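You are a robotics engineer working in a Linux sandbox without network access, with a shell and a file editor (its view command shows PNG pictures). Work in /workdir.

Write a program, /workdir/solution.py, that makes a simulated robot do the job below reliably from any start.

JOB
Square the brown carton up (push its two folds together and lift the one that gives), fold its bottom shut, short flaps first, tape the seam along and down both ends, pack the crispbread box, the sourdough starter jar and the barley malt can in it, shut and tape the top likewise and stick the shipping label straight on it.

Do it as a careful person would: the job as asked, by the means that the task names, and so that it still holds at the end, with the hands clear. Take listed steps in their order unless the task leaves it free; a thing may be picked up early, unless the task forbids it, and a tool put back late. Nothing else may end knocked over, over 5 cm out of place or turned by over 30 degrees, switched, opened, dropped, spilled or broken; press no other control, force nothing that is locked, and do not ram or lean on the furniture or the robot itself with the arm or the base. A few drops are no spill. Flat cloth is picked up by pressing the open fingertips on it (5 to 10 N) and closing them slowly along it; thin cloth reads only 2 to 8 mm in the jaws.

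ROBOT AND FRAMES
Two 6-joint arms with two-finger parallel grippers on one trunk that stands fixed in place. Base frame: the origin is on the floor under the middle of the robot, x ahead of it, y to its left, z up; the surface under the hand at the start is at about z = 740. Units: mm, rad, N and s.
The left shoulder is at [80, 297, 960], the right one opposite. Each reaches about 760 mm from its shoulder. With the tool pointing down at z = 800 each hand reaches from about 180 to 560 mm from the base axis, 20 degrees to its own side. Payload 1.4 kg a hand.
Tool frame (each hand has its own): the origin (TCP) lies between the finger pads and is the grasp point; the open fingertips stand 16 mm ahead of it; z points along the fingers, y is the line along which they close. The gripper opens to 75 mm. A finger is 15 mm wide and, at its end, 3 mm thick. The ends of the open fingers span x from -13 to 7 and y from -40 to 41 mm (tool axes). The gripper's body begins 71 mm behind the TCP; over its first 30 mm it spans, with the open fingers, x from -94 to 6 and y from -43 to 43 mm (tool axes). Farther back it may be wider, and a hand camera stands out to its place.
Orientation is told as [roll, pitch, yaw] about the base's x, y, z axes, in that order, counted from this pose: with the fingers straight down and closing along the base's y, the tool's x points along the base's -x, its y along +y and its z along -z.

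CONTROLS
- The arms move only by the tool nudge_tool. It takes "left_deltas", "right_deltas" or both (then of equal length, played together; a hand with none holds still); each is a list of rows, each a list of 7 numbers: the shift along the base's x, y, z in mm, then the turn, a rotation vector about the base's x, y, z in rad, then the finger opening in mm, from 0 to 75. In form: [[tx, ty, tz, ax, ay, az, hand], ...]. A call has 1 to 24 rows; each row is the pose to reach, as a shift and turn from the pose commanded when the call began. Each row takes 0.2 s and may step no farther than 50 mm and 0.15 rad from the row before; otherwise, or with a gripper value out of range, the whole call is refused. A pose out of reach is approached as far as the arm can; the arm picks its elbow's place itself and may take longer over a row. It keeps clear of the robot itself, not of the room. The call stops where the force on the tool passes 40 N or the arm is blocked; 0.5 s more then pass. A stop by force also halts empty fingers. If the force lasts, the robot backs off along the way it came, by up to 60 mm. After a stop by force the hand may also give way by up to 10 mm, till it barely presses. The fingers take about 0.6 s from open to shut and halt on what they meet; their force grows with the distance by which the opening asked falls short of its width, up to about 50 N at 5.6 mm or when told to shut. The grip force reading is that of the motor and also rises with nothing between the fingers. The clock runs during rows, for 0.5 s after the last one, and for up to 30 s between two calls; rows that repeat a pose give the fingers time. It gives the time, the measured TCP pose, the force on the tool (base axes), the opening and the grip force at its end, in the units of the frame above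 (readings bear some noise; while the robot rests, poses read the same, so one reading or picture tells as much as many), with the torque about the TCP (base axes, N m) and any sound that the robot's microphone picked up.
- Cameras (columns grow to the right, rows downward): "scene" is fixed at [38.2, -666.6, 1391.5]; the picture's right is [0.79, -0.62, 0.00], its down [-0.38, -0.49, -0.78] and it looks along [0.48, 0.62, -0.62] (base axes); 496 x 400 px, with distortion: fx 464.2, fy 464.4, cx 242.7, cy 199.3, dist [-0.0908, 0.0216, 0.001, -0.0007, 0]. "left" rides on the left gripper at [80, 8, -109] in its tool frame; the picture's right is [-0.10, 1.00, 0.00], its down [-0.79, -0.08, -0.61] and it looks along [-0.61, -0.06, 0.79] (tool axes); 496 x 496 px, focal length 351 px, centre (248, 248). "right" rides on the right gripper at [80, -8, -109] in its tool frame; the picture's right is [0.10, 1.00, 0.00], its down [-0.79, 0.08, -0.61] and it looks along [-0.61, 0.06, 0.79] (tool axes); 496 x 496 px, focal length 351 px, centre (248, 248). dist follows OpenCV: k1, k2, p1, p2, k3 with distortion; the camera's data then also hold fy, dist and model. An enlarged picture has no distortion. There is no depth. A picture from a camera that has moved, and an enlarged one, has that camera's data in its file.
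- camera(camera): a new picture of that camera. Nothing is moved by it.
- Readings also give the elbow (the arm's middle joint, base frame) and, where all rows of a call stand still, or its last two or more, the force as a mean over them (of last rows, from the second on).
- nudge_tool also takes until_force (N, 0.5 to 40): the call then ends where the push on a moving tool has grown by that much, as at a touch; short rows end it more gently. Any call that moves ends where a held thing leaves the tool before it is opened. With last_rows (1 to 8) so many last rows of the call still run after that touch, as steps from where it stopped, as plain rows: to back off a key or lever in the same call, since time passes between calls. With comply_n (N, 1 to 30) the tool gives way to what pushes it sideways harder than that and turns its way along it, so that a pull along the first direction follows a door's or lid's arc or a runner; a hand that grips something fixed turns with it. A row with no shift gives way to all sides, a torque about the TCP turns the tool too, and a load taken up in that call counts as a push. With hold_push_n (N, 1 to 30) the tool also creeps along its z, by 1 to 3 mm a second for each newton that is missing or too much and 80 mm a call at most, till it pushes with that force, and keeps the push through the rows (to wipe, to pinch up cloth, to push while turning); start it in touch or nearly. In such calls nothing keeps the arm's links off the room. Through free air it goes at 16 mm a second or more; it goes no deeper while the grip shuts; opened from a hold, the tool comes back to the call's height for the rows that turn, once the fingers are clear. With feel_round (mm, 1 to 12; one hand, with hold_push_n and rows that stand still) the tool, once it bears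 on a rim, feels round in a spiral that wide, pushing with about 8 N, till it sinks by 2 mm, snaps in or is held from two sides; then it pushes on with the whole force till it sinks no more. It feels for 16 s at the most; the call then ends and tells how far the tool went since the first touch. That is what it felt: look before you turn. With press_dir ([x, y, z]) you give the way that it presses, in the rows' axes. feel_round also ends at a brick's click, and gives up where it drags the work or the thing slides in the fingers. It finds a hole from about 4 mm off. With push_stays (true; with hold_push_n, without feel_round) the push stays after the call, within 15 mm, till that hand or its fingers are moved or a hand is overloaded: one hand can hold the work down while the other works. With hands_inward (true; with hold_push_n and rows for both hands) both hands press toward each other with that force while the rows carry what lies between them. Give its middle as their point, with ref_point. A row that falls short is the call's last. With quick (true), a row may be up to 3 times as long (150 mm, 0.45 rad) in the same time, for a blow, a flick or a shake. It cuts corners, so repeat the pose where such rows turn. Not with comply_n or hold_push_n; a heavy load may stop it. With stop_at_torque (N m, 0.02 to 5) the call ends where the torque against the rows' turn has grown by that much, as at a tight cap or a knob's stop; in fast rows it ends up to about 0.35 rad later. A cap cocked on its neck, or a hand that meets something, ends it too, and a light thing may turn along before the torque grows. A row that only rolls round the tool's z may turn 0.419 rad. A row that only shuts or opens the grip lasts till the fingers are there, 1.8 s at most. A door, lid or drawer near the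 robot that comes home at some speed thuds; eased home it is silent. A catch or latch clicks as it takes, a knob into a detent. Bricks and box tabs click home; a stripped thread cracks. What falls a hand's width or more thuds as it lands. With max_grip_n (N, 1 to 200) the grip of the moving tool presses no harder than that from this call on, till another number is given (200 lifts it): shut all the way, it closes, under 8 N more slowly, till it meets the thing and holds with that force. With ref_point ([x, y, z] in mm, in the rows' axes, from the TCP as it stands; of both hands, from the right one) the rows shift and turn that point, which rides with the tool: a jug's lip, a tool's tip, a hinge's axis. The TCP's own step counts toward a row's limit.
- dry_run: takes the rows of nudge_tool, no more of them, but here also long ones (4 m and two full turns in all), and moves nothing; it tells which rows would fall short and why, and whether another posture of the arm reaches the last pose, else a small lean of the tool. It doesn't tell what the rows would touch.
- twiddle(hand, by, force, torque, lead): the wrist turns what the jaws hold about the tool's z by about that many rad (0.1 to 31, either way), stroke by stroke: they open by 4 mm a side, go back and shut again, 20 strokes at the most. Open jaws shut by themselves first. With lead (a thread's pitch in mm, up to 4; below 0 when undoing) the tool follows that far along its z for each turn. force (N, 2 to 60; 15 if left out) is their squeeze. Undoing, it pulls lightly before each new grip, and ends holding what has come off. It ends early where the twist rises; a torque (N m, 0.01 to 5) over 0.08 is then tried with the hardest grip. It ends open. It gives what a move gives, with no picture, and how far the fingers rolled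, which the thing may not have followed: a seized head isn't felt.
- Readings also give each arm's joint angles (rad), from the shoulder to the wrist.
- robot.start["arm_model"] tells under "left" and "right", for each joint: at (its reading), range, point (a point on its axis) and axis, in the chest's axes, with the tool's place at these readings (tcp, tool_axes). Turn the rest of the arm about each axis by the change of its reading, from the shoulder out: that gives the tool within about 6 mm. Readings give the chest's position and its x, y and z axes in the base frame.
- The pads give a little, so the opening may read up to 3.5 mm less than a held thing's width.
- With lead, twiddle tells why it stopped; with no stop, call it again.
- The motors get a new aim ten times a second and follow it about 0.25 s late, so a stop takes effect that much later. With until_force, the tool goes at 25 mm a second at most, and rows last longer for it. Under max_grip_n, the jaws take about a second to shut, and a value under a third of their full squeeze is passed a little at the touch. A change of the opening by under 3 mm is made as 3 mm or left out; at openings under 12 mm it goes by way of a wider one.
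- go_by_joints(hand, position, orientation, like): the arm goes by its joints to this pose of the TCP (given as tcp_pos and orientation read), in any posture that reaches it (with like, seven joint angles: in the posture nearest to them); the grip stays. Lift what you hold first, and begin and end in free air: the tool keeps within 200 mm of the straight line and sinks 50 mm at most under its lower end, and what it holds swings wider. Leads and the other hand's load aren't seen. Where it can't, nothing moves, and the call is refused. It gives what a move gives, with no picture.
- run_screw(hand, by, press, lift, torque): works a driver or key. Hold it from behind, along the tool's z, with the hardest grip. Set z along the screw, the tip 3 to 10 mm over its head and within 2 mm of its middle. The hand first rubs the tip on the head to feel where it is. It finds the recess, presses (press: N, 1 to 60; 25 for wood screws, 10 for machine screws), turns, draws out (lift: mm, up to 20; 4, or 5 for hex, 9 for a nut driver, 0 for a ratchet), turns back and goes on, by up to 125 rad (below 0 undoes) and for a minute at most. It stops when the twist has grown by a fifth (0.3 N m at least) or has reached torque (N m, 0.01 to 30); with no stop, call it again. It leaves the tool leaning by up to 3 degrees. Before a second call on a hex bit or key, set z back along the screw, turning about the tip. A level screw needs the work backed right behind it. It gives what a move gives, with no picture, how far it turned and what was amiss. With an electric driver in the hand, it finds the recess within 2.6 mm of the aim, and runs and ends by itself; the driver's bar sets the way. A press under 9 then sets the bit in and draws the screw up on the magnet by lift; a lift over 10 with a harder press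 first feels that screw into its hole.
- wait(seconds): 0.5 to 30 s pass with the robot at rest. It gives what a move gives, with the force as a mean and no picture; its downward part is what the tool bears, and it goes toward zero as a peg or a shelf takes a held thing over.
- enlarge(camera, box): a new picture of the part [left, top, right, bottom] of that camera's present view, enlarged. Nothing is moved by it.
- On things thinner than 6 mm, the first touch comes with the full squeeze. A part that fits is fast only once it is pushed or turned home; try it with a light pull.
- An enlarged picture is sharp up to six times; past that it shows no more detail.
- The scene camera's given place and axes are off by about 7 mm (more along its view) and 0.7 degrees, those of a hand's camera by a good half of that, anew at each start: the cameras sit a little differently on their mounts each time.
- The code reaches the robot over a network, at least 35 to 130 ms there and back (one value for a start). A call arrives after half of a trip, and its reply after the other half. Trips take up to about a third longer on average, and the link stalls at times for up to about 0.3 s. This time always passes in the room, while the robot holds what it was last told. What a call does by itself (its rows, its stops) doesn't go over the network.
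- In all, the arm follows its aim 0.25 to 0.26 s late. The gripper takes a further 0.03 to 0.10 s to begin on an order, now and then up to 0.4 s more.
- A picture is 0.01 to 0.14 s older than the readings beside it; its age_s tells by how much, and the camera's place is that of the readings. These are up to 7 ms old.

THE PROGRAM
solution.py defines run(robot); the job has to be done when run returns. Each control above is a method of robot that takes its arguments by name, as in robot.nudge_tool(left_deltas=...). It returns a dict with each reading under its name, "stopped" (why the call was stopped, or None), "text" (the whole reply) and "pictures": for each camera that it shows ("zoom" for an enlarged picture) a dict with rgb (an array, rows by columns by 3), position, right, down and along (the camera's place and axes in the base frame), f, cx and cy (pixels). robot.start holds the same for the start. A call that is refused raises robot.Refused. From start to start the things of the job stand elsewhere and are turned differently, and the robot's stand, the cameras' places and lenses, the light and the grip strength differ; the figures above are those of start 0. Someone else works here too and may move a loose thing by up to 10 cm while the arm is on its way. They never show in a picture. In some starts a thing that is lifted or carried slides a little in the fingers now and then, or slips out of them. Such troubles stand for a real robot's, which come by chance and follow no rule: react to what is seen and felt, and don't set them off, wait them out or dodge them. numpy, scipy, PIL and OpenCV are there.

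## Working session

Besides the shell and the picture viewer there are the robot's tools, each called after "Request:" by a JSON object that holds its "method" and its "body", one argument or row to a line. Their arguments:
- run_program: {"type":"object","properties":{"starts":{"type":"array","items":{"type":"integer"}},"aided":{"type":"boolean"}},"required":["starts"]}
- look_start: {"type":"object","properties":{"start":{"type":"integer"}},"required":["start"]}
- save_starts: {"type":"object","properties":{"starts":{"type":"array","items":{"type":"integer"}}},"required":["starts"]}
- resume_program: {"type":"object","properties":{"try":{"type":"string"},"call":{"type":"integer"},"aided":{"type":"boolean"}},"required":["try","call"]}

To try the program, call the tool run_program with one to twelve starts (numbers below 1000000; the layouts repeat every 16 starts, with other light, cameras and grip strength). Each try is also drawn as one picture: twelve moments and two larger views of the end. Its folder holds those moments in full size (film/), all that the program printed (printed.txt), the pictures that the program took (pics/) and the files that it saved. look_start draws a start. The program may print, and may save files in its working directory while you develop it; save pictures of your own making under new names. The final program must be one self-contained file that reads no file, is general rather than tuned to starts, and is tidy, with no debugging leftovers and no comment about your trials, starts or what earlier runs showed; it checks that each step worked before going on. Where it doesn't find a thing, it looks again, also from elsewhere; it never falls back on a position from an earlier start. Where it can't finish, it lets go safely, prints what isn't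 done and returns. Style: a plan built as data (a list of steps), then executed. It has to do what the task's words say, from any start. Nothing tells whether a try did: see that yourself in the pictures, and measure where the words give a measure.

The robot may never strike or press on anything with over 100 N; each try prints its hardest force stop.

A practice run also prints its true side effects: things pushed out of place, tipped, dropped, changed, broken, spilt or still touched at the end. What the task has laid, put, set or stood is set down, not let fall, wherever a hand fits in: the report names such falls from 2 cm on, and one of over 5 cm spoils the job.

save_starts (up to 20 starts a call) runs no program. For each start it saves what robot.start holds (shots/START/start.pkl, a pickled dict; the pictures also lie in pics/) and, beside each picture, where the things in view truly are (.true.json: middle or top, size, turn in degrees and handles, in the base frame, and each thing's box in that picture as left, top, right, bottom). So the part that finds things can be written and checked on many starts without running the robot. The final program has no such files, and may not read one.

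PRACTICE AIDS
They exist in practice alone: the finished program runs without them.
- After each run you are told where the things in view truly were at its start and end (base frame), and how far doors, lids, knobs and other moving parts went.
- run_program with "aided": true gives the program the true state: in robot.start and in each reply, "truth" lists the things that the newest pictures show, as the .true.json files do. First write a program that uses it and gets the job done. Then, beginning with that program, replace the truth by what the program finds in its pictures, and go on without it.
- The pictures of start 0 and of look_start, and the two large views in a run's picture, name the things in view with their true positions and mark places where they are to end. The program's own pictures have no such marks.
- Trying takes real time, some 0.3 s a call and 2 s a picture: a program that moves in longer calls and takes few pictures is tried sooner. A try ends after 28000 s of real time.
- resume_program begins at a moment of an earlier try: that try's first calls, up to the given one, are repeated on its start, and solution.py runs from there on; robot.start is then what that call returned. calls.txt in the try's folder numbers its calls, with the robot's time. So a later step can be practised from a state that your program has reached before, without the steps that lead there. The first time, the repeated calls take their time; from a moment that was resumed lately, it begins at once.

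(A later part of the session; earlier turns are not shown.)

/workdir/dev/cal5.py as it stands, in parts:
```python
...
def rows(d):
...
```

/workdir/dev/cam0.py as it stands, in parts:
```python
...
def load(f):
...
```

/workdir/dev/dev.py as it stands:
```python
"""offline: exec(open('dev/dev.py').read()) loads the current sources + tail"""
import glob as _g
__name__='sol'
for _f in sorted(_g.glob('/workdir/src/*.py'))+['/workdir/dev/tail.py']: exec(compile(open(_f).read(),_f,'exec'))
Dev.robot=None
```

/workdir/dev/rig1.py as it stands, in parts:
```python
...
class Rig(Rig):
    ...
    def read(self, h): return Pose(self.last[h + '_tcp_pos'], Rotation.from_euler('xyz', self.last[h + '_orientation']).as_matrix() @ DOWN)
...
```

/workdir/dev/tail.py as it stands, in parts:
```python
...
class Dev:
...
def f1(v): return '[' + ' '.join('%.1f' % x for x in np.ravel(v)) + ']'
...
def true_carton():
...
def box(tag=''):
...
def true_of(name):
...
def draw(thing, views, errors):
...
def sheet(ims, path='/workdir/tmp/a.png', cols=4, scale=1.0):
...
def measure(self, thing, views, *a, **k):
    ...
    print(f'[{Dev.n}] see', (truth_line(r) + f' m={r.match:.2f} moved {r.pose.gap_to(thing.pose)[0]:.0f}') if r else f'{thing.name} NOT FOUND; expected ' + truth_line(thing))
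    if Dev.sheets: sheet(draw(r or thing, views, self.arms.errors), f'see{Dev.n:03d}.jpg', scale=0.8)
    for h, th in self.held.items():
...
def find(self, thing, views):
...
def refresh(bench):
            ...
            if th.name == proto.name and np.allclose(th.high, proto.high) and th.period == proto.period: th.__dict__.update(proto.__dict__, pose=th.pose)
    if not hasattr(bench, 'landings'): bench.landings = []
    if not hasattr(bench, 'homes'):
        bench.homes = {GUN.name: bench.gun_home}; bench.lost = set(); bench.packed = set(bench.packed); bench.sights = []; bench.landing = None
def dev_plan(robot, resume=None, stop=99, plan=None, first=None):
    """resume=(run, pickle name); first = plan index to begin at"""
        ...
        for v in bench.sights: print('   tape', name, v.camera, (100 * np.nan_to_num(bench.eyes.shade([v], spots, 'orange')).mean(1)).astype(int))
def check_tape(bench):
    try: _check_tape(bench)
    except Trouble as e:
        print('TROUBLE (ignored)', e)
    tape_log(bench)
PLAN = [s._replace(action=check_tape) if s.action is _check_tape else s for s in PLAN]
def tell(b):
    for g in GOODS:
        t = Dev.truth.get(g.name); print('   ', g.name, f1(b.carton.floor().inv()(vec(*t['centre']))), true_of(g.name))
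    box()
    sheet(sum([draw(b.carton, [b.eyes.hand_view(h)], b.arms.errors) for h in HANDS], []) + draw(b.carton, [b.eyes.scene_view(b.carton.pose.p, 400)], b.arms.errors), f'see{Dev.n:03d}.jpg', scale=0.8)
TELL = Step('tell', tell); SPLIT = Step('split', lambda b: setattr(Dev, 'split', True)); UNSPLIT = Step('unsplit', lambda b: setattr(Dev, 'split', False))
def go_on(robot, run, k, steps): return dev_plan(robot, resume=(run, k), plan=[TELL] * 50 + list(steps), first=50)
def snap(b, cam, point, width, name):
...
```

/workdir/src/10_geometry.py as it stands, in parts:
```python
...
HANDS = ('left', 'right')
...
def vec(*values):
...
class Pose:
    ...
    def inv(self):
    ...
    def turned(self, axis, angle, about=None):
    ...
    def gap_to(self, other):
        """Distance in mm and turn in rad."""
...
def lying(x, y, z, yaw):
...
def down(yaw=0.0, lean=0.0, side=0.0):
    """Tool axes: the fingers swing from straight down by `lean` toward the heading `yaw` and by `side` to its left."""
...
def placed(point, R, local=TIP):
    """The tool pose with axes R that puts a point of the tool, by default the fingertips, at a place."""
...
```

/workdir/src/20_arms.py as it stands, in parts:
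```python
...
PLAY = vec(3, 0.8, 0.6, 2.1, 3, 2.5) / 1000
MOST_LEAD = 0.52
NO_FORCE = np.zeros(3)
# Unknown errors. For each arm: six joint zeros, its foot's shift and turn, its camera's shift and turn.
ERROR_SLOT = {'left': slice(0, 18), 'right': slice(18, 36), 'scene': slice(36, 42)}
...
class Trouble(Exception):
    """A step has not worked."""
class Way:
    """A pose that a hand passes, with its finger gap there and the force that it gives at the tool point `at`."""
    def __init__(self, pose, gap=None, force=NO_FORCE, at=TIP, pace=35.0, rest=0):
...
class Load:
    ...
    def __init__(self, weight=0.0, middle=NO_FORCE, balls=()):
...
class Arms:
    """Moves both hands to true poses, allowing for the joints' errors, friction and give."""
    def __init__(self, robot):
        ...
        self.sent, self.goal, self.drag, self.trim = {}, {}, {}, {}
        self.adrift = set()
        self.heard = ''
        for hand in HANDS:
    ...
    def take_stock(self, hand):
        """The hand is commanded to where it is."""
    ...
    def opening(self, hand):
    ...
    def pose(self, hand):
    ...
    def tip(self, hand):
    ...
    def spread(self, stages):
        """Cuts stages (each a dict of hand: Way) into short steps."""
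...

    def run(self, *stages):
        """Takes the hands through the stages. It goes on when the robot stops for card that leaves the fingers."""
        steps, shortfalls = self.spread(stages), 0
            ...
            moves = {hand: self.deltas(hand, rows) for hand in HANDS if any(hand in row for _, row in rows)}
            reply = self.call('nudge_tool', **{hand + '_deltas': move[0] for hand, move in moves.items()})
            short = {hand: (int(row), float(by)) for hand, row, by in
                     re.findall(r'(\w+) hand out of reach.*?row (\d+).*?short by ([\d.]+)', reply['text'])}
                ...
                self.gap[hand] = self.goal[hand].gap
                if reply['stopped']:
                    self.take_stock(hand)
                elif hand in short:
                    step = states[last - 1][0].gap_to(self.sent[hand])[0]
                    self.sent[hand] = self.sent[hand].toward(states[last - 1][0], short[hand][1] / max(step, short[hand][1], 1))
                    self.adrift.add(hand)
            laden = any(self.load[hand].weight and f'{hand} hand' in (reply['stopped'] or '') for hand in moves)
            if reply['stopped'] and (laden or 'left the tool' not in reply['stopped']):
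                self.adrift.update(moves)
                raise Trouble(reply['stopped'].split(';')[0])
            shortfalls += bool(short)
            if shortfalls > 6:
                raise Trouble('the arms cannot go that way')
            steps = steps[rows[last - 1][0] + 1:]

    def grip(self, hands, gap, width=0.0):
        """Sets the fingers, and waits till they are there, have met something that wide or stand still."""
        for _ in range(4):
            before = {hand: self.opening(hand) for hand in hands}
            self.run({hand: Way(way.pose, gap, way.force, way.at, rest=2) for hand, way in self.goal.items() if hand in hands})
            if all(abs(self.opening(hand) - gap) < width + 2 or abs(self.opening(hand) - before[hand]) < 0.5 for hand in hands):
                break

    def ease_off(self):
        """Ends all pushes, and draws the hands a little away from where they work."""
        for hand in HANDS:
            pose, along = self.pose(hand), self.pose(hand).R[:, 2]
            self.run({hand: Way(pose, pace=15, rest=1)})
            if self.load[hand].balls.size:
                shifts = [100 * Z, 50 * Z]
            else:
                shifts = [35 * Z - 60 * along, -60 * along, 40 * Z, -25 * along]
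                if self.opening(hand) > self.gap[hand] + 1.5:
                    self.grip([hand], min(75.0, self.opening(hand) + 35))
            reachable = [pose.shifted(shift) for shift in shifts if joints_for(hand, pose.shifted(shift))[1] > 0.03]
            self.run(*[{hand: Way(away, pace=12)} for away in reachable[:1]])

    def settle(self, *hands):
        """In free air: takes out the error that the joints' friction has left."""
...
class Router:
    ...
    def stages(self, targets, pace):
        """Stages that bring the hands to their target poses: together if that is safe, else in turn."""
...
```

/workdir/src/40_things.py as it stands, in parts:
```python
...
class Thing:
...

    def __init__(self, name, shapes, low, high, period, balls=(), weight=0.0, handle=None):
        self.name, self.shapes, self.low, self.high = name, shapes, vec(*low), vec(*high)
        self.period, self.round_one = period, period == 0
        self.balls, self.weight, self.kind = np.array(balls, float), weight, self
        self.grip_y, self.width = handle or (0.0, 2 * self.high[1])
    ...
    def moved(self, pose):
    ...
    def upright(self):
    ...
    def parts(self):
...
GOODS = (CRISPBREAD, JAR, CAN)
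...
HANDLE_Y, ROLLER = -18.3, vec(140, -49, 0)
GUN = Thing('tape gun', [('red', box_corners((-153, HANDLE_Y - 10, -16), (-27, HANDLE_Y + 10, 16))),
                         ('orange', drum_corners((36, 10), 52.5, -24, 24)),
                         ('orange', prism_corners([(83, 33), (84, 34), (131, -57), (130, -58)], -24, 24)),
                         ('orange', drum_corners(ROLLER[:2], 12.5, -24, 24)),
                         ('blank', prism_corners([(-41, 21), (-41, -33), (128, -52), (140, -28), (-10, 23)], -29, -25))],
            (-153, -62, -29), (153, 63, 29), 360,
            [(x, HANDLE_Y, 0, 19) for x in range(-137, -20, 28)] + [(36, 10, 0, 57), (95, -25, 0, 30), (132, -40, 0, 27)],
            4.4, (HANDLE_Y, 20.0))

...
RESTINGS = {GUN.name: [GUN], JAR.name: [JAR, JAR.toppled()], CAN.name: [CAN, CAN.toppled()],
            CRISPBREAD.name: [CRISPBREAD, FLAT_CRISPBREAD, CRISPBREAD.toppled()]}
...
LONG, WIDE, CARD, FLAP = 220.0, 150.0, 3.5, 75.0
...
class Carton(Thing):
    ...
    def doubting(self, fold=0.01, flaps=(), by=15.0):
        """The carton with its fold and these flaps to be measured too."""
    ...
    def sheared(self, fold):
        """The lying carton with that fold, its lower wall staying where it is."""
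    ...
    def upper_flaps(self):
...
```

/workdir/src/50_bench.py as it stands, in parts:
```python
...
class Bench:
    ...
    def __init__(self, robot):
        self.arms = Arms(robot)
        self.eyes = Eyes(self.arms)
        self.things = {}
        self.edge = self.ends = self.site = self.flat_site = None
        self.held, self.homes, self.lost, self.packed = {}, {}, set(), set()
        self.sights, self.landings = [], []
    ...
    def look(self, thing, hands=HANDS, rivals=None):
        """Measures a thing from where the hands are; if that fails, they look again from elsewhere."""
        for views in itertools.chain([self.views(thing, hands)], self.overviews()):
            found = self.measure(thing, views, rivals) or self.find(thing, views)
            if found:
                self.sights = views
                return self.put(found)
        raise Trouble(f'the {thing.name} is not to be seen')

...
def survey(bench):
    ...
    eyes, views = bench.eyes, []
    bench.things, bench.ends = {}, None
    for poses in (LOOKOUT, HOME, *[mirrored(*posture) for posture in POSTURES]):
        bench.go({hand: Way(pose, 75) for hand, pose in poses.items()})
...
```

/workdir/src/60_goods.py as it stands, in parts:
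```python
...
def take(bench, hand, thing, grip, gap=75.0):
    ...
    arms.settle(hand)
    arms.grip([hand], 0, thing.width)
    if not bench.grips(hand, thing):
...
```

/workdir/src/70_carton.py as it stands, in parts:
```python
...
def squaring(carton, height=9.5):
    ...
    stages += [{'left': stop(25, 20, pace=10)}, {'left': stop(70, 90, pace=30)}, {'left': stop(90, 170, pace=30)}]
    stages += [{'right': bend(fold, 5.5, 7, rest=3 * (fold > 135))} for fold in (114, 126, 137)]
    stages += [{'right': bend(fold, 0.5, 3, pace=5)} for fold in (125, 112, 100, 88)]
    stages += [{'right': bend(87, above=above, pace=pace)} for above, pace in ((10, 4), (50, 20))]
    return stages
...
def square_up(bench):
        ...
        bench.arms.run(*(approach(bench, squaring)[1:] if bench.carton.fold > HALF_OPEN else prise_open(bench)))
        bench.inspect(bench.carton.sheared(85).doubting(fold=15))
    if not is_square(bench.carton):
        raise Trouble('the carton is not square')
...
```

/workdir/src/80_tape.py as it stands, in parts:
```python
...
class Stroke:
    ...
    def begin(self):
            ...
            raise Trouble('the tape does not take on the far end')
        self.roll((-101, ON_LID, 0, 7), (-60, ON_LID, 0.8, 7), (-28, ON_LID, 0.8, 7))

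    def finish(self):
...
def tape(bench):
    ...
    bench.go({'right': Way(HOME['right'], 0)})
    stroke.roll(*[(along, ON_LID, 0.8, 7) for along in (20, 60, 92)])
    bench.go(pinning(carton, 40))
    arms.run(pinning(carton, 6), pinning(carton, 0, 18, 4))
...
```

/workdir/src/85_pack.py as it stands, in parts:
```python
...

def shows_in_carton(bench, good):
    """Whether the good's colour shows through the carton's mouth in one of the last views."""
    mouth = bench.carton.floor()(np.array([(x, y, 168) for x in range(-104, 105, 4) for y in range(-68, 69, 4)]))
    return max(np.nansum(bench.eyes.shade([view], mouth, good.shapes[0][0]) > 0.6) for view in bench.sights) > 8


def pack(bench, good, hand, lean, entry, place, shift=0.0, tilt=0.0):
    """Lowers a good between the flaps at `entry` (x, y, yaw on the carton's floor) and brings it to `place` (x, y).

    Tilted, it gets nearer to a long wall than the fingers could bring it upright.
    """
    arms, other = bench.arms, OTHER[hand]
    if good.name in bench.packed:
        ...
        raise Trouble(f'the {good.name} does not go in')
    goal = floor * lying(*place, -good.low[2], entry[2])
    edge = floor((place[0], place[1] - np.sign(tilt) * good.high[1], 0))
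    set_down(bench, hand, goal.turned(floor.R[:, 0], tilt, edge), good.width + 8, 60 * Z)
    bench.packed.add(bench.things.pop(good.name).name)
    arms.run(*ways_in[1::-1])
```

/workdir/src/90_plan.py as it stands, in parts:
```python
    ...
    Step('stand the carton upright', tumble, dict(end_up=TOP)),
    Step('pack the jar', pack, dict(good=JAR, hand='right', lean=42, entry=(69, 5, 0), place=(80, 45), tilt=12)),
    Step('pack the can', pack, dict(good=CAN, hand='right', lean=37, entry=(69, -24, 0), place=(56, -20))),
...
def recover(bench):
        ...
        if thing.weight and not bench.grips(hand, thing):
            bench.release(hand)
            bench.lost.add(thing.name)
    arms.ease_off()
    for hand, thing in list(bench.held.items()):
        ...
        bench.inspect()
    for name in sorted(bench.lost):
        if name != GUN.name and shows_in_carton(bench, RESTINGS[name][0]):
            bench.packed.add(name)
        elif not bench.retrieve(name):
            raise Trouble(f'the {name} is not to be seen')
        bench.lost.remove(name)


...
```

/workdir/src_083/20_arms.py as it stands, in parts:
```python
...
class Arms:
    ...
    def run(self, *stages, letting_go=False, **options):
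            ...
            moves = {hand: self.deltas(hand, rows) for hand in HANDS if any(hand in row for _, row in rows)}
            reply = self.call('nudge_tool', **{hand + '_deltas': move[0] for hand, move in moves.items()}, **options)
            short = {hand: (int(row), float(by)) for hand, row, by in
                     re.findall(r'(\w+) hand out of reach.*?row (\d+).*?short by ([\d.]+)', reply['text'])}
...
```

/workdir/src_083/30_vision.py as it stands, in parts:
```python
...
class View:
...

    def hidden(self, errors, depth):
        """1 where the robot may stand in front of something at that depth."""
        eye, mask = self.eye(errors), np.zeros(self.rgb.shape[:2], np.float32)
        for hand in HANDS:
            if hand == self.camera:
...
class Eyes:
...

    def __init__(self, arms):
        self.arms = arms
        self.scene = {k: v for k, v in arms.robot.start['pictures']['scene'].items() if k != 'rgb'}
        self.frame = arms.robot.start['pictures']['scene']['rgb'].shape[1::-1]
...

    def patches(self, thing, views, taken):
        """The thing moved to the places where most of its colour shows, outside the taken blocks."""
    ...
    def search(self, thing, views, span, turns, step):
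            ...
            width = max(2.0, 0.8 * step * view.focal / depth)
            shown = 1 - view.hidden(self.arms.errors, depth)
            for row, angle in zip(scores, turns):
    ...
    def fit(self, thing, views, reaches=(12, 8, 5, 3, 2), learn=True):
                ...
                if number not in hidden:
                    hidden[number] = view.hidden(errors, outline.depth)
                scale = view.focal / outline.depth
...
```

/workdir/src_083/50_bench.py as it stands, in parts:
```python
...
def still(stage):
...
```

```bash
cd /workdir; d=$(ls -d runs/088_start6*); awk '/== step 8 /,/== step 11 /' $d/log.txt | cut -c1-190 | head -64; tail -25 $d/printed.txt | cut -c1-200; cat dev/dry.py | head -60
```

```text
== step 8 after call 215 clock 391.6 real 652 tape the bottom
[219] see carton [451.2 26.8 865.7] yaw -151.0 fold 88 flaps [[51, 92, 53, 92], [0, 0, 0, 0]] | err [0.9 1.4 -0.3] 0.4deg fold 87 bb=53 fb=50 lb=95 rb=94 m=0.90 moved 1
   fits [np.float64(0.86), np.float64(0.86), np.float64(0.84)]
[221] in left tape gun [640.8 128.3 1104.6] yaw -136.8 | err [3.8 -1.7 -1.4] yaw -135.0 tilt 88 my tilt 88.4 grip at [-49.0 -18.3 -1.6] change [-1.9 0.0 3.5] [0.0 -1.5 0.0] m=0.86 doubt [2.2
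[225]  r tip=[385.7 -8.4 915.5] e=[-7.5 -3.0 -4.2] eR=[-1.4 1.8 0.2] F=[-0.7 0.1 27.1] gap=50.7
  [227] >> heard: rip
[227]  l tip=[612.8 99.6 1062.2] e=[0.8 0.3 5.4] eR=[-0.3 -0.8 -0.0] F=[12.7 3.0 -2.3] gap=21.8
  [228] >> heard: rip
[229]  l tip=[592.8 88.7 1122.4] e=[-0.2 0.0 3.7] eR=[-0.1 -0.4 -0.0] F=[9.5 0.0 0.0] gap=21.8
  [230] >> heard: rip
  [231] >> heard: rip, rip
[231]  l tip=[498.3 37.4 1128.4] e=[0.3 1.4 7.4] eR=[-0.2 -1.2 -0.4] F=[5.1 0.4 4.5] gap=21.8
[235]  r tip=[395.8 -3.3 961.3] e=[2.2 1.9 1.0] eR=[0.5 -0.7 -0.5] F=[-0.2 0.6 -3.3] gap=50.3
[236]  r tip=[393.7 -5.9 959.4] e=[0.1 -0.6 -0.8] eR=[-0.1 -0.1 -0.5] F=[-0.1 -0.1 -2.3] gap=0.0
  [238] >> heard: rip, rip, rip
[239]  l tip=[307.8 -69.9 1110.6] e=[-0.7 -0.7 7.3] eR=[-1.1 -0.5 -0.6] F=[2.9 -2.6 6.0] gap=21.8
[243]  r tip=[482.1 -19.8 918.1] e=[-1.5 1.5 -2.1] eR=[0.6 0.8 -0.0] F=[1.2 -0.5 19.8] gap=0.0
  [244] >> heard: rip
[244]  l tip=[290.6 -81.0 1104.8] e=[0.4 -1.7 6.7] eR=[-1.0 -0.5 -0.6] F=[0.9 0.7 5.0] gap=21.8
[246]  l tip=[261.7 -97.1 1088.2] e=[8.7 2.8 26.1] eR=[-2.3 -3.6 1.4] F=[0.0 1.1 2.4] gap=21.8
[247]  l tip=[260.9 -95.5 1090.3] e=[8.3 4.7 26.5] eR=[-2.5 -3.9 1.7] F=[1.1 0.5 -4.1] gap=21.8
[248]  l tip=[260.0 -95.3 1091.4] e=[7.9 5.1 26.0] eR=[-2.5 -4.2 1.8] F=[0.1 1.4 -3.4] gap=21.8
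[249]  l tip=[253.8 -98.7 1082.3] e=[2.6 2.2 15.8] eR=[-2.5 -0.9 0.5] F=[0.2 0.6 -5.9] gap=21.8
  [250] >> heard: rip
[250]  l tip=[253.0 -102.4 1031.0] e=[-0.2 -2.5 3.5] eR=[-0.8 0.2 -0.2] F=[-3.9 -1.4 -0.8] gap=21.8
  [251] >> heard: snap
[251]  l tip=[246.7 -104.3 1174.0] e=[-0.1 -1.0 4.1] eR=[-1.4 -0.3 -0.3] F=[-1.3 2.9 -8.4] gap=21.8
[254]  r tip=[483.6 -19.4 961.5] e=[-0.1 1.9 1.3] eR=[0.7 0.6 -0.2] F=[0.1 0.0 -2.1] gap=0.0
== step 9 after call 255 clock 467.6 real 817 put the tape gun back after the bottom
   fits [np.float64(0.4), np.float64(0.65), 0]
[260] in left tape gun [494.2 -139.2 1061.5] yaw -0.9 | err [-0.8 -3.2 -0.5] yaw -1.0 tilt 89 my tilt 89.6 grip at [-57.4 -18.3 -1.9] change [8.0 0.0 2.8] [0.0 -0.8 -0.0] m=0.65 doubt [1.9 1
[261]  r tip=[416.4 -129.5 1114.7] e=[0.8 -0.8 -0.3] eR=[0.1 0.1 0.1] F=[0.1 -2.1 2.1] gap=59.9
[262]  r tip=[418.4 -129.9 1113.8] e=[2.7 -1.2 -1.1] eR=[0.2 0.0 -0.3] F=[-0.1 -2.6 2.9] gap=21.8
[264]  l tip=[441.4 -152.9 1089.9] e=[2.8 1.8 -1.5] eR=[0.2 -0.1 -0.1] F=[-3.7 4.6 -0.9] gap=21.8
[264]  r tip=[418.7 -130.2 1113.7] e=[3.0 -1.5 -1.3] eR=[0.2 0.1 -0.4] F=[-0.2 -2.9 -1.9] gap=21.8
[265]  l tip=[442.2 -152.0 1090.0] e=[3.6 2.7 -1.3] eR=[0.3 -0.1 0.0] F=[0.1 0.2 0.8] gap=59.9
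[266]  l tip=[428.9 -86.1 1105.5] e=[0.2 -0.0 4.1] eR=[-0.3 -0.9 0.1] F=[4.6 -2.8 1.4] gap=59.9
   fits [np.float64(0.76), np.float64(0.76), np.float64(0.76)]
[272] in right tape gun [604.7 -490.8 786.8] yaw 15.0 | err [-2.3 3.2 -3.2] yaw 15.0 tilt 3 my tilt 5.1 grip at [-104.9 -18.3 7.4] change [6.6 0.0 11.1] [-0.0 4.9 0.0] m=0.76 doubt [1.5 1.9 
[273]  r tip=[520.2 -533.6 797.0] e=[-0.4 0.4 0.9] eR=[0.1 0.2 -0.1] F=[5.4 -4.3 -0.6] gap=21.8
[275]  r tip=[514.5 -530.4 764.6] e=[-5.9 3.5 -1.3] eR=[1.2 1.3 0.0] F=[-0.9 1.7 4.9] gap=21.8
[276]  r tip=[518.5 -533.3 761.3] e=[-2.1 0.7 -4.8] eR=[0.6 0.5 -0.1] F=[0.6 0.4 2.2] gap=59.9
[277]  r tip=[519.4 -533.5 761.6] e=[-1.3 0.5 -4.4] eR=[0.4 0.3 -0.1] F=[1.2 -0.2 2.1] gap=59.9
[278]  r tip=[487.7 -544.1 809.0] e=[1.2 -0.8 0.8] eR=[-0.0 0.1 -0.1] F=[5.0 -3.5 -2.1] gap=59.9
[280] see tape gun [599.7 -489.9 769.0] yaw 14.3 | err [-0.3 0.1 0.0] yaw 15.0 tilt 0 m=0.71 moved 6
== step 10 after call 280 clock 511.3 real 906 check the tape on the bottom
[284] see carton [450.9 27.0 865.7] yaw -151.3 fold 88 flaps [[90, 90, 90, 90], [0, 0, 0, 0]] | err [0.6 0.5 -0.3] 0.7deg fold 87 bb=90 fb=90 lb=95 rb=94 m=0.90 moved 0
   tape on left [  0  25 100 100 100 100 100 100 100 100  78  16  24  27]
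   tape on right [  0  75 100 100 100 100 100 100 100 100 100  60  37  38]
   tape on scene [100 100 100 100  68   0 100 100 100  75   0   0   0   0]
   tape off left [23 27 31 30 30 26 24 24 21 19 15  7 17 33]
   tape off right [30 32 36 36 36 35 31 32 29 27 24  7  9 10]
   tape off scene [25 28 33 13 13 14 18 28 17 11  4  4  8  5]
== step 11 after call 284 clock 516.2 real 914 stand the carton upright
"""dry.py LAYOUT [-v]: the whole plan against an ideal robot, without vision"""
import sys, json, glob, os
exec(open('/workdir/dev/dev.py').read())
S = int(sys.argv[1]); start = pickle.load(open(f'/workdir/shots/{S}/start.pkl', 'rb'))
class Robot:
    class Refused(Exception): pass
    def __init__(s):
        s.start = start; s.r = dict(start); s.t = 0; s.pics = 0
        s.c = {h: Pose(start[h + '_tcp_pos'], Rotation.from_euler('xyz', start[h + '_orientation']).as_matrix() @ DOWN) for h in SIDE}
    def out(s, text=''):
        for h in SIDE:
            P = s.c[h]; s.r[h + '_tcp_pos'] = list(P.p); s.r[h + '_orientation'] = list(Rotation.from_matrix(P.R @ DOWN).as_euler('xyz'))
        s.r['clock'] = round(s.t, 1)
        return {**s.r, 'stopped': None, 'text': text, 'pictures': {**start['pictures'], 'zoom': start['pictures']['scene']}}
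    def nudge_tool(s, **k):
        for h in SIDE:
            rows = k.get(h + '_deltas')
            if rows:
                assert len(rows) <= 24; c = s.c[h]; prev = c
                for r in rows:
                    P = Pose(c.p + r[:3], from_rotvec(r[3:6]) @ c.R); d = prev.gap_to(P); assert d[0] <= 50 and d[1] <= 0.15 and 0 <= r[6] <= 75, (d, r); prev = P
                s.c[h] = P; s.r[h + '_finger_gap'] = r[6]; n = len(rows)
        s.t += 0.2 * n + 0.6; Dev.arms.heard += 'rip '; return s.out()
    def enlarge(s, **k): s.pics += 1; return s.out()
    camera = enlarge
Dev.mock = True; Dev.sheets = False
Arms.pose = lambda self, hand: self.goal[hand].pose
def _m(self, thing, views, rivals=None):
    t = thing.moved(thing.pose); t.match = 0.9
    if rivals: rivals(t)
    return t
Bench.measure = _m; Bench.grips = lambda *a: True; Bench.look_in_hand = lambda self, hand, cameras: (self.views(self.held[hand], cameras), self.held[hand])[1]
PINCHED = 1.0; Arms.opening = lambda self, hand: max(0.3, self.gap[hand])
truth = {}
for f in glob.glob(f'/workdir/shots/{S}/pics/*.true.json'):
    d = json.load(open(f)); d = d['things'] if isinstance(d, dict) else d
    for t in d:
        if 'centre' in t: truth[t['name']] = t
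def fake_survey(b):
    for poses in (LOOKOUT, HOME, *[mirrored(*p) for p in POSTURES], HOME): b.go({h: Way(p, 75) for h, p in poses.items()})
    src = sorted(glob.glob(f'/workdir/runs/*_start{S}/step1.pkl'))
    if src:
        keep = Dev.n; o = undump(src[-1])[0]; refresh(o); b.things, b.edge, b.ends, b.site, b.homes = o.things, o.edge, o.ends, o.site, o.homes
        c = b.things['carton']; b.things['carton'] = Carton().posed(c.pose, c.fold)
    else:
        for g in GOODS: b.put(g.moved(lying(*truth[g.name]['centre'], truth[g.name]['yaw'])))
        l = truth['shipping label']; b.put(FEEDER.moved(lying(*l['centre'], l['yaw'] + 90)))
        g = truth.get('red tape gun') or print('Error: no gun') or dict(centre=(640, -380, 769), yaw=0); b.put(GUN.moved(lying(*g['centre'][:2], 769, g['yaw'])))
        x, y, yaw = FLATS[S]; b.put(Carton().posed(lying(x, y, 746, yaw)))
        feet = np.vstack([t.footprint() for t in b.things.values()]); b.ends = feet[:, 1].min(), feet[:, 1].max(); b.edge = float(np.clip(feet[:, 0].min() - 25, 210, 355))
        b.site = vec(450, 0, TABLE); b.homes[GUN.name] = b.things[GUN.name].pose
FLATS = {0:(515,76,-87), 1:(429,75,-115), 2:(470,-18,-100), 3:(464,-20,-77), 4:(445,0,-90), 5:(419,16,-85), 6:(488,-128,-72), 7:(469,-65,-75), 8:(457,34,-50), 9:(495,0,-90), 10:(571,171,6), 11:(536,94,-26), 12:(451,-31,-157), 13:(407,51,-76), 14:(528,-110,-20), 15:(489,104,-83)}
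os.makedirs(f'/workdir/tmp/mock{S}', exist_ok=True); os.chdir(f'/workdir/tmp/mock{S}'); so = sys.stdout; r = Robot(); t0 = time.process_time()
try: dev_plan(r, plan=[Step('survey', fake_survey)] + PLAN[1:])
finally:
    sys.stdout = so; print('dry', S, 'calls', Dev.n, 'pictures', r.pics, 'sim s', round(r.t), 'cpu', round(time.process_time() - t0))
    print(''.join(l[:200].rstrip() + '\n' for l in open('log.txt') if re.search('!!|TROUBLE [0-9]|Error|FAILED|File|line', l) or '-v' in sys.argv and l.startswith('==')), end='')
```

```bash
cd /workdir; rm -rf src_088; cp -r src src_088; cat > tmp/p.py <<'EOF'
import re
def sub(f, a, b, n=1):
    p='/workdir/'+f; s=open(p).read(); assert s.count(a)>=1, (f, a); assert n!=1 or s.count(a)==1, (f,a,s.count(a)); open(p,'w').write(s.replace(a,b))
EOF
cat > tmp/e1.py <<'EOF'
exec(open('/workdir/tmp/p.py').read())
A='src/20_arms.py'
sub(A,'''    def run(self, *stages):
        """Takes the hands through the stages. It goes on when the robot stops for card that leaves the fingers."""''',
'''    def run(self, *stages, **options):
        """Takes the hands through the stages. It goes on when the robot stops for card that leaves the fingers."""''')
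sub(A,"""for hand, move in moves.items()})
""","""for hand, move in moves.items()}, **options)
""")
sub(A,'''                if reply['stopped']:
                    self.take_stock(hand)
                elif hand in short:
''','''                if hand in short:
''')
sub(A,'''            laden = any(self.load[hand].weight and f'{hand} hand' in (reply['stopped'] or '') for hand in moves)
            if reply['stopped'] and (laden or 'left the tool' not in reply['stopped']):
                self.adrift.update(moves)
                raise Trouble(reply['stopped'].split(';')[0])
            shortfalls += bool(short)
            if shortfalls > 6:
                raise Trouble('the arms cannot go that way')
            steps = steps[rows[last - 1][0] + 1:]

    def grip(self, hands, gap, width=0.0):
        """Sets the fingers, and waits till they are there, have met something that wide or stand still."""
        for _ in range(4):
            before = {hand: self.opening(hand) for hand in hands}
            self.run({hand: Way(way.pose, gap, way.force, way.at, rest=2) for hand, way in self.goal.items() if hand in hands})
''','''            steps = steps[rows[last - 1][0] + 1:]
            if reply['stopped']:
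                steps = self.after_stop(reply['stopped']) + steps
            shortfalls += bool(short or reply['stopped'])
            if shortfalls > 6:
                raise Trouble('the arms cannot go that way')

    def after_stop(self, reason):
        """A stop leaves both hands commanded to where they are. Gives the steps that take them back to their goals."""
        goals = dict(self.goal)
        for hand in HANDS:
            self.take_stock(hand)
        self.adrift.update(HANDS)
        if 'left the tool' not in reason or any(self.load[hand].weight and f'{hand} hand' in reason for hand in HANDS):
            raise Trouble(reason.split(';')[0])
        return self.spread([goals])

    def grip(self, hands, gap, width=0.0, force=FULL_GRIP):
        """Sets the fingers, and waits till they are there, have met something that wide or stand still."""
        limit = {'max_grip_n': force} if any(self.most_grip[hand] != force for hand in hands) else {}
        self.most_grip.update(dict.fromkeys(hands, force))
        for _ in range(5):
            before = {hand: self.opening(hand) for hand in hands}
            self.run({hand: Way(way.pose, gap, way.force, way.at, rest=2) for hand, way in self.goal.items() if hand in hands}, **limit)
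''')
sub(A,"MOST_LEAD = 0.52\n","MOST_LEAD = 0.52\nFULL_GRIP = 200\n")
sub(A,"        self.adrift = set()\n","        self.most_grip = dict.fromkeys(HANDS, FULL_GRIP)\n        self.adrift = set()\n")
V='src/30_vision.py'
sub(V,'''    def hidden(self, errors, depth):
        """1 where the robot may stand in front of something at that depth."""
        eye, mask = self.eye(errors), np.zeros(self.rgb.shape[:2], np.float32)
''','''    def hidden(self, errors, depth, screens=()):
        """1 where the robot or a screen (the corners of a convex part) may stand in front of something at that depth."""
        eye, mask = self.eye(errors), np.zeros(self.rgb.shape[:2], np.float32)
        for corners in screens:
            uv, far = self.pixels(eye, corners)
            if far.min() > 20 and far.mean() < depth:
                cv2.fillConvexPoly(mask, cv2.convexHull(uv.astype(np.int32)), 1.0)
''')
sub(V,'''    def __init__(self, arms):
        self.arms = arms
        self.scene''','''    def __init__(self, arms, things):
        self.arms, self.things = arms, things
        self.scene''')
sub(V,'''    def patches(self, thing, views, taken):''','''    def screens(self, thing):
        """The parts of other things that are high enough to hide some of this one."""
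        lowest = min(corners[:, 2].min() for _, corners in thing.parts())
        return [corners for other in self.things.values() if other.name != thing.name
                for _, corners in other.parts() if corners[:, 2].max() > lowest + 15]

    def patches(self, thing, views, taken):''')
sub(V,"shown = 1 - view.hidden(self.arms.errors, depth)","shown = 1 - view.hidden(self.arms.errors, depth, self.screens(thing))")
sub(V,"hidden[number] = view.hidden(errors, outline.depth)","hidden[number] = view.hidden(errors, outline.depth, self.screens(thing))")
B='src/50_bench.py'
sub(B,'''        self.arms = Arms(robot)
        self.eyes = Eyes(self.arms)
        self.things = {}
''','''        self.arms, self.things = Arms(robot), {}
        self.eyes = Eyes(self.arms, self.things)
''')
sub(B,"    bench.things, bench.ends = {}, None\n","    bench.things.clear()\n    bench.ends = None\n")
sub(B,'''        """Measures a thing from where the hands are; if that fails, they look again from elsewhere."""
        for views in itertools.chain([self.views(thing, hands)], self.overviews()):
            found = self.measure(thing, views, rivals) or self.find(thing, views)
            if found:
                self.sights = views
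                return self.put(found)
''','''        """Measures a thing from where the hands are; if that fails, they look from elsewhere and come back."""
        stations = {hand: self.arms.goal[hand] for hand in self.free}
        for went, views in enumerate(itertools.chain([self.views(thing, hands)], self.overviews())):
            found = self.measure(thing, views, rivals) or self.find(thing, views)
            if found:
                self.sights = views
                self.put(found)
                if went and found.pose.gap_to(thing.pose)[0] < 15:
                    self.go(stations)
                return found
''')
T='src/40_things.py'
sub(T,"balls=(), weight=0.0, handle=None):","balls=(), weight=0.0, handle=None, squeeze=20):")
sub(T,"self.balls, self.weight, self.kind = np.array(balls, float), weight, self","self.balls, self.weight, self.squeeze, self.kind = np.array(balls, float), weight, squeeze, self")
sub(T,"4.4, (HANDLE_Y, 20.0))","4.4, (HANDLE_Y, 20.0), FULL_GRIP)")
G='src/60_goods.py'
sub(G,"arms.grip([hand], 0, thing.width)","arms.grip([hand], 0, thing.width, thing.squeeze)")
C='src/70_carton.py'
sub(C,'''rest=3 * (fold > 135))} for fold in (114, 126, 137)]
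    stages += [{'right': bend(fold, 0.5, 3, pace=5)} for fold in (125, 112, 100, 88)]
    stages += [{'right': bend(87, above''','''rest=3 * (fold > 145))} for fold in (114, 126, 137, 147)]
    stages += [{'right': bend(fold, 0.5, 3, pace=5)} for fold in (136, 125, 113, 102, 92)]
    stages += [{'right': bend(91, above''')
sub(C,"bench.carton.sheared(85).doubting(fold=15))\n    if not is_square","bench.carton.sheared(88).doubting(fold=15))\n    if not is_square")
P='src/80_tape.py'
sub(P,'''        self.roll((-101, ON_LID, 0, 7), (-60, ON_LID, 0.8, 7), (-28, ON_LID, 0.8, 7))
''','''        if self.roll((-101, ON_LID, 0, 7), (-85, ON_LID, 0.8, 7))[0] < -105:
            raise Trouble('the roller does not come onto the lid')
        self.along_lid(-60, -28)

    def along_lid(self, *stations):
        along, height = self.roll(*[(along, ON_LID, 0.8, 7) for along in stations])
        if abs(along - stations[-1]) > 25 or abs(height - ON_LID) > 20:
            raise Trouble('the roller does not run along the lid')
''')
sub(P,"    stroke.roll(*[(along, ON_LID, 0.8, 7) for along in (20, 60, 92)])\n","    stroke.along_lid(20, 60, 92)\n")
s=open('/workdir/'+P).read(); i=s.index('def check_tape')
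open('/workdir/'+P,'w').write(s[:i]+'''def check_tape(bench):
    """The flaps stay shut, and tape shows along the seam and down the near end, wherever these are in view."""
    carton = bench.inspect()

    def shades(view, strip):
        spots = [[(along, across, height) for across in (-12, -6, 6, 12)] for along, height in strip]
        return bench.eyes.shade([view], carton.lid()(spots), 'orange').mean(1)

    seam = np.fmax.reduce([shades(view, [(along, 1) for along in range(-90, 91, 10)]) for view in bench.sights])
    end = shades(bench.sights[-1], [(LONG / 2 + CARD, -drop) for drop in (15, 25, 35)])
    if carton.upper_flaps.min() < 80 or np.sum(seam < 0.5) > 2 or np.all(end < 0.4):
        raise Trouble('the seam is not taped from end to end')
''')
K='src/85_pack.py'
sub(K,'''def pack(bench, good, hand, lean, entry, place, shift=0.0, tilt=0.0):
    """Lowers a good between the flaps at `entry` (x, y, yaw on the carton's floor) and brings it to `place` (x, y).

    Tilted, it gets nearer to a long wall than the fingers could bring it upright.
    """
''','''def shoving(floor, lean):
    """Ways in which closed fingertips push a good into the far left corner, where open ones have no room."""
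    def way(x, y, height, side=0, pace=9, rest=0):
        return Way(floor * placed(vec(x, y, height), down(0, lean, side)), 0, pace=pace, rest=rest)

    return [way(72, -24, 95, rest=4), way(64, -24, 18), way(68, -5, 18, 4, 5), way(74, 15, 18, 8, 4, 1), way(64, -8, 22), way(70, -8, 100)]


def pack(bench, good, hand, lean, entry, place, shift=0.0, cornered=False):
    """Lowers a good between the flaps at `entry` (x, y, yaw on the carton's floor) and brings it to `place` (x, y)."""
''')
sub(K,'''    goal = floor * lying(*place, -good.low[2], entry[2])
    edge = floor((place[0], place[1] - np.sign(tilt) * good.high[1], 0))
    set_down(bench, hand, goal.turned(floor.R[:, 0], tilt, edge), good.width + 8, 60 * Z)
    bench.packed.add(bench.things.pop(good.name).name)
    arms.run(*ways_in[1::-1])
''','''    set_down(bench, hand, floor * lying(*place, -good.low[2], entry[2]), good.width + 8, 60 * Z)
    bench.packed.add(bench.things.pop(good.name).name)
    if cornered:
        arms.run(*together(**{hand: shoving(floor, lean)}))
    arms.run(*ways_in[1::-1])
''')
L='src/90_plan.py'
sub(L,"entry=(69, 5, 0), place=(80, 45), tilt=12)","entry=(69, 5, 0), place=(72, 15), cornered=True)")
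sub(L,'''            bench.release(hand)
            bench.lost.add(thing.name)
''','''            bench.release(hand)
            bench.lost[thing.name] = arms.tip(hand)
''')
sub(L,'''    for name in sorted(bench.lost):
        if name != GUN.name and shows_in_carton(bench, RESTINGS[name][0]):
            bench.packed.add(name)
        elif not bench.retrieve(name):
            raise Trouble(f'the {name} is not to be seen')
        bench.lost.remove(name)
''','''    for name, place in list(bench.lost.items()):
        if name != GUN.name and is_in_carton(bench, RESTINGS[name][0], place):
            bench.packed.add(name)
        elif not bench.retrieve(name):
            raise Trouble(f'the {name} is not to be seen')
        del bench.lost[name]
''')
sub(B,"self.held, self.homes, self.lost, self.packed = {}, {}, set(), set()","self.held, self.homes, self.lost, self.packed = {}, {}, {}, set()")
sub(K,'''def shows_in_carton(bench, good):
    """Whether the good's colour shows through the carton's mouth in one of the last views."""
    mouth = bench.carton.floor()(np.array([(x, y, 168) for x in range(-104, 105, 4) for y in range(-68, 69, 4)]))
    return max(np.nansum(bench.eyes.shade([view], mouth, good.shapes[0][0]) > 0.6) for view in bench.sights) > 8
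''','''def is_in_carton(bench, good, place):
    """Whether a good that has slipped at that place, over the carton, shows in it or is nowhere else to be seen."""
    floor = bench.carton.floor()
    if np.any(np.abs(floor.inv()(place)[:2]) > (LONG / 2 + 10, WIDE / 2 + 10)):
        return False
    mouth = floor(np.array([(x, y, 168) for x in range(-96, 97, 4) for y in range(-60, 61, 4)]))
    shown = max(np.nansum(bench.eyes.shade([view], mouth, good.shapes[0][0]) > 0.6) for view in bench.sights)
    return shown > 12 or not bench.retrieve(good.name)
''')
D='dev/tail.py'
sub(D,"    if not hasattr(bench, 'landings'): bench.landings = []\n","    if not hasattr(bench, 'landings'): bench.landings = []\n    bench.eyes.things = bench.things; bench.lost = {}\n    if not hasattr(bench.arms, 'most_grip'): bench.arms.most_grip = dict.fromkeys(HANDS, 200)\n")
EOF
python3 tmp/e1.py && dev/build && for s in 0 5; do python3 dev/dry.py $s; done
```

```text
2635 lines
dry 0 calls 474 pictures 137 sim s 840 cpu 37
dry 5 calls 473 pictures 137 sim s 843 cpu 33
```

```bash
cd /workdir; python3 - <<'EOF'
exec(open('/workdir/tmp/p.py').read())
sub('dev/tail.py','''def tell(b):
    for g in GOODS:
        t = Dev.truth.get(g.name); print('   ', g.name, f1(b.carton.floor().inv()(vec(*t['centre']))), true_of(g.name))
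    box()
    sheet(sum([draw(b.carton, [b.eyes.hand_view(h)], b.arms.errors) for h in HANDS], []) + draw(b.carton, [b.eyes.scene_view(b.carton.pose.p, 400)], b.arms.errors), f'see{Dev.n:03d}.jpg', scale=0.8)
''','''def goods(b):
    T = true_carton(); F = b.carton.moved(T[0]).floor() if T else b.carton.floor()
    for g in GOODS:
        t = Dev.truth.get(g.name)
        if t and g.name in b.packed: print('    goods', g.name, f1(F.inv()(vec(*t['centre']))), true_of(g.name))
def tell(b):
    sheet(sum([draw(b.carton, [b.eyes.hand_view(h)], b.arms.errors) for h in HANDS], []) + draw(b.carton, [b.eyes.scene_view(b.carton.pose.p, 400)], b.arms.errors), f'see{Dev.n:03d}.jpg', scale=0.8)
    goods(b); box()
''')
sub('dev/tail.py',"    if Dev.sheets: sheet(draw(r or thing, views","    if thing.name == 'carton' and self.packed and Dev.truth and self.carton.upper_flaps.max() < 20 and not Dev.mock: goods(self)\n    if Dev.sheets: sheet(draw(r or thing, views")
EOF
cat > dev/exp.py <<'EOF'
def run(robot):
    if robot.start['clock'] > 100: dev_plan(robot, resume=('088_start5', 12))
    else: dev_plan(robot)
EOF
dev/build
```

```text
2640 lines
```

Request:
{"method": "resume_program", "body": {
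  "try": "088_start5",
  "call": 288,
  "aided": true
}}

```text
start 5: the program ran to its end; ended at 1081 s after 293 calls; force stops 0; side effects: none; picture: runs/089_start5/film.png
truly, at the start (base frame, mm): brown carton middle [413.0, 90.0, 742.0], turned -86.0 degrees; crispbread box middle [372.0, 318.0, 773.0], turned 81.0 degrees; brown carton inside top [368.0, 87.0, 818.0], turned -86.0 degrees; sourdough starter jar middle [368.0, -205.0, 776.0], turned 147.0 degrees; barley malt can middle [381.0, -303.0, 775.0], turned 63.0 degrees; shipping label middle [495.0, 415.0, 815.0], turned -67.0 degrees; brown carton back bottom flap middle [336.0, -66.0, 751.0], turned to 0.0 degrees (shut 90.0, open 0.0); brown carton right bottom flap middle [343.0, -101.0, 744.0], turned to -0.0 degrees (shut 90.0, open 0.0); brown carton back wall middle [425.0, -59.0, 751.0], turned to 178.0 degrees (shut 90.0, open 0.0); brown carton right wall middle [427.0, -94.0, 744.0], turned to 2.0 degrees (shut 90.0, open 0.0); brown carton left bottom flap middle [326.0, 119.0, 748.0], turned to 0.0 degrees (shut 90.0, open 0.0); brown carton right top flap middle [512.0, -88.0, 744.0], turned to -0.0 degrees (shut 90.0, open 0.0); brown carton back top flap middle [513.0, -52.0, 751.0], turned to 0.0 degrees (shut 90.0, open 0.0); brown carton front bottom flap middle [324.0, 83.0, 742.0], turned to 0.0 degrees (shut 90.0, open 0.0); brown carton left wall middle [410.0, 125.0, 748.0], turned to 2.0 degrees (shut 90.0, open 0.0); brown carton left top flap middle [495.0, 132.0, 748.0], turned to 0.0 degrees (shut 90.0, open 0.0)
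truly, at the end (base frame, mm): brown carton middle [408.0, 97.0, 792.0], turned 33.0 degrees; shipping label middle [435.0, 62.0, 845.0], turned -57.0 degrees; bakery door lever middle [138.0, 636.0, 1021.0], turned to -0.0 degrees (shut 0.0, open 40.0); brown carton front top flap middle [429.0, 65.0, 843.0], turned to 90.2 degrees (shut 90.0, open 0.0); label feeder middle [519.0, 425.0, 777.0], turned -67.0 degrees; brown carton left wall middle [359.0, -27.0, 792.0], turned to 87.4 degrees (shut 90.0, open 0.0); brown carton left top flap middle [390.0, -5.0, 836.0], turned to 94.9 degrees (shut 90.0, open 0.0); brown carton front bottom flap middle [429.0, 65.0, 742.0], turned to 90.0 degrees (shut 90.0, open 0.0); brown carton right top flap middle [516.0, 73.0, 839.0], turned to 89.9 degrees (shut 90.0, open 0.0); brown carton back top flap middle [477.0, 4.0, 843.0], turned to 90.0 degrees (shut 90.0, open 0.0); brown carton right wall middle [547.0, 95.0, 792.0], turned to 87.4 degrees (shut 90.0, open 0.0); brown carton back wall middle [498.0, -28.0, 792.0], turned to 92.6 degrees (shut 90.0, open 0.0)
truly, parts that move: brown carton back bottom flap turns from 90 (shut) to 0 (open) degrees: 0 at the start, -1.5 to 90.5 on the way, 90 at the end; brown carton right bottom flap turns from 90 (shut) to 0 (open) degrees: -0 at the start, -0 to 172 on the way, 89.7 at the end; brown carton back wall turns from 90 (shut) to 0 (open) degrees: 178 at the start, 56.1 to 178 on the way, 92.6 at the end; brown carton right wall turns from 90 (shut) to 0 (open) degrees: 2 at the start, 2 to 123.9 on the way, 87.4 at the end; brown carton left bottom flap turns from 90 (shut) to 0 (open) degrees: 0 at the start, 0 to 172 on the way, 92.1 at the end; brown carton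 right top flap turns from 90 (shut) to 0 (open) degrees: -0 at the start, -0 to 105.8 on the way, 89.9 at the end; brown carton back top flap turns from 90 (shut) to 0 (open) degrees: 0 at the start, -0.3 to 90.3 on the way, 90 at the end; brown carton front bottom flap turns from 90 (shut) to 0 (open) degrees: 0 at the start, -1.5 to 90.5 on the way, 90 at the end
```

```bash
cd /workdir; ls runs | tail -2
```

```text
088_start6
089_start5
```

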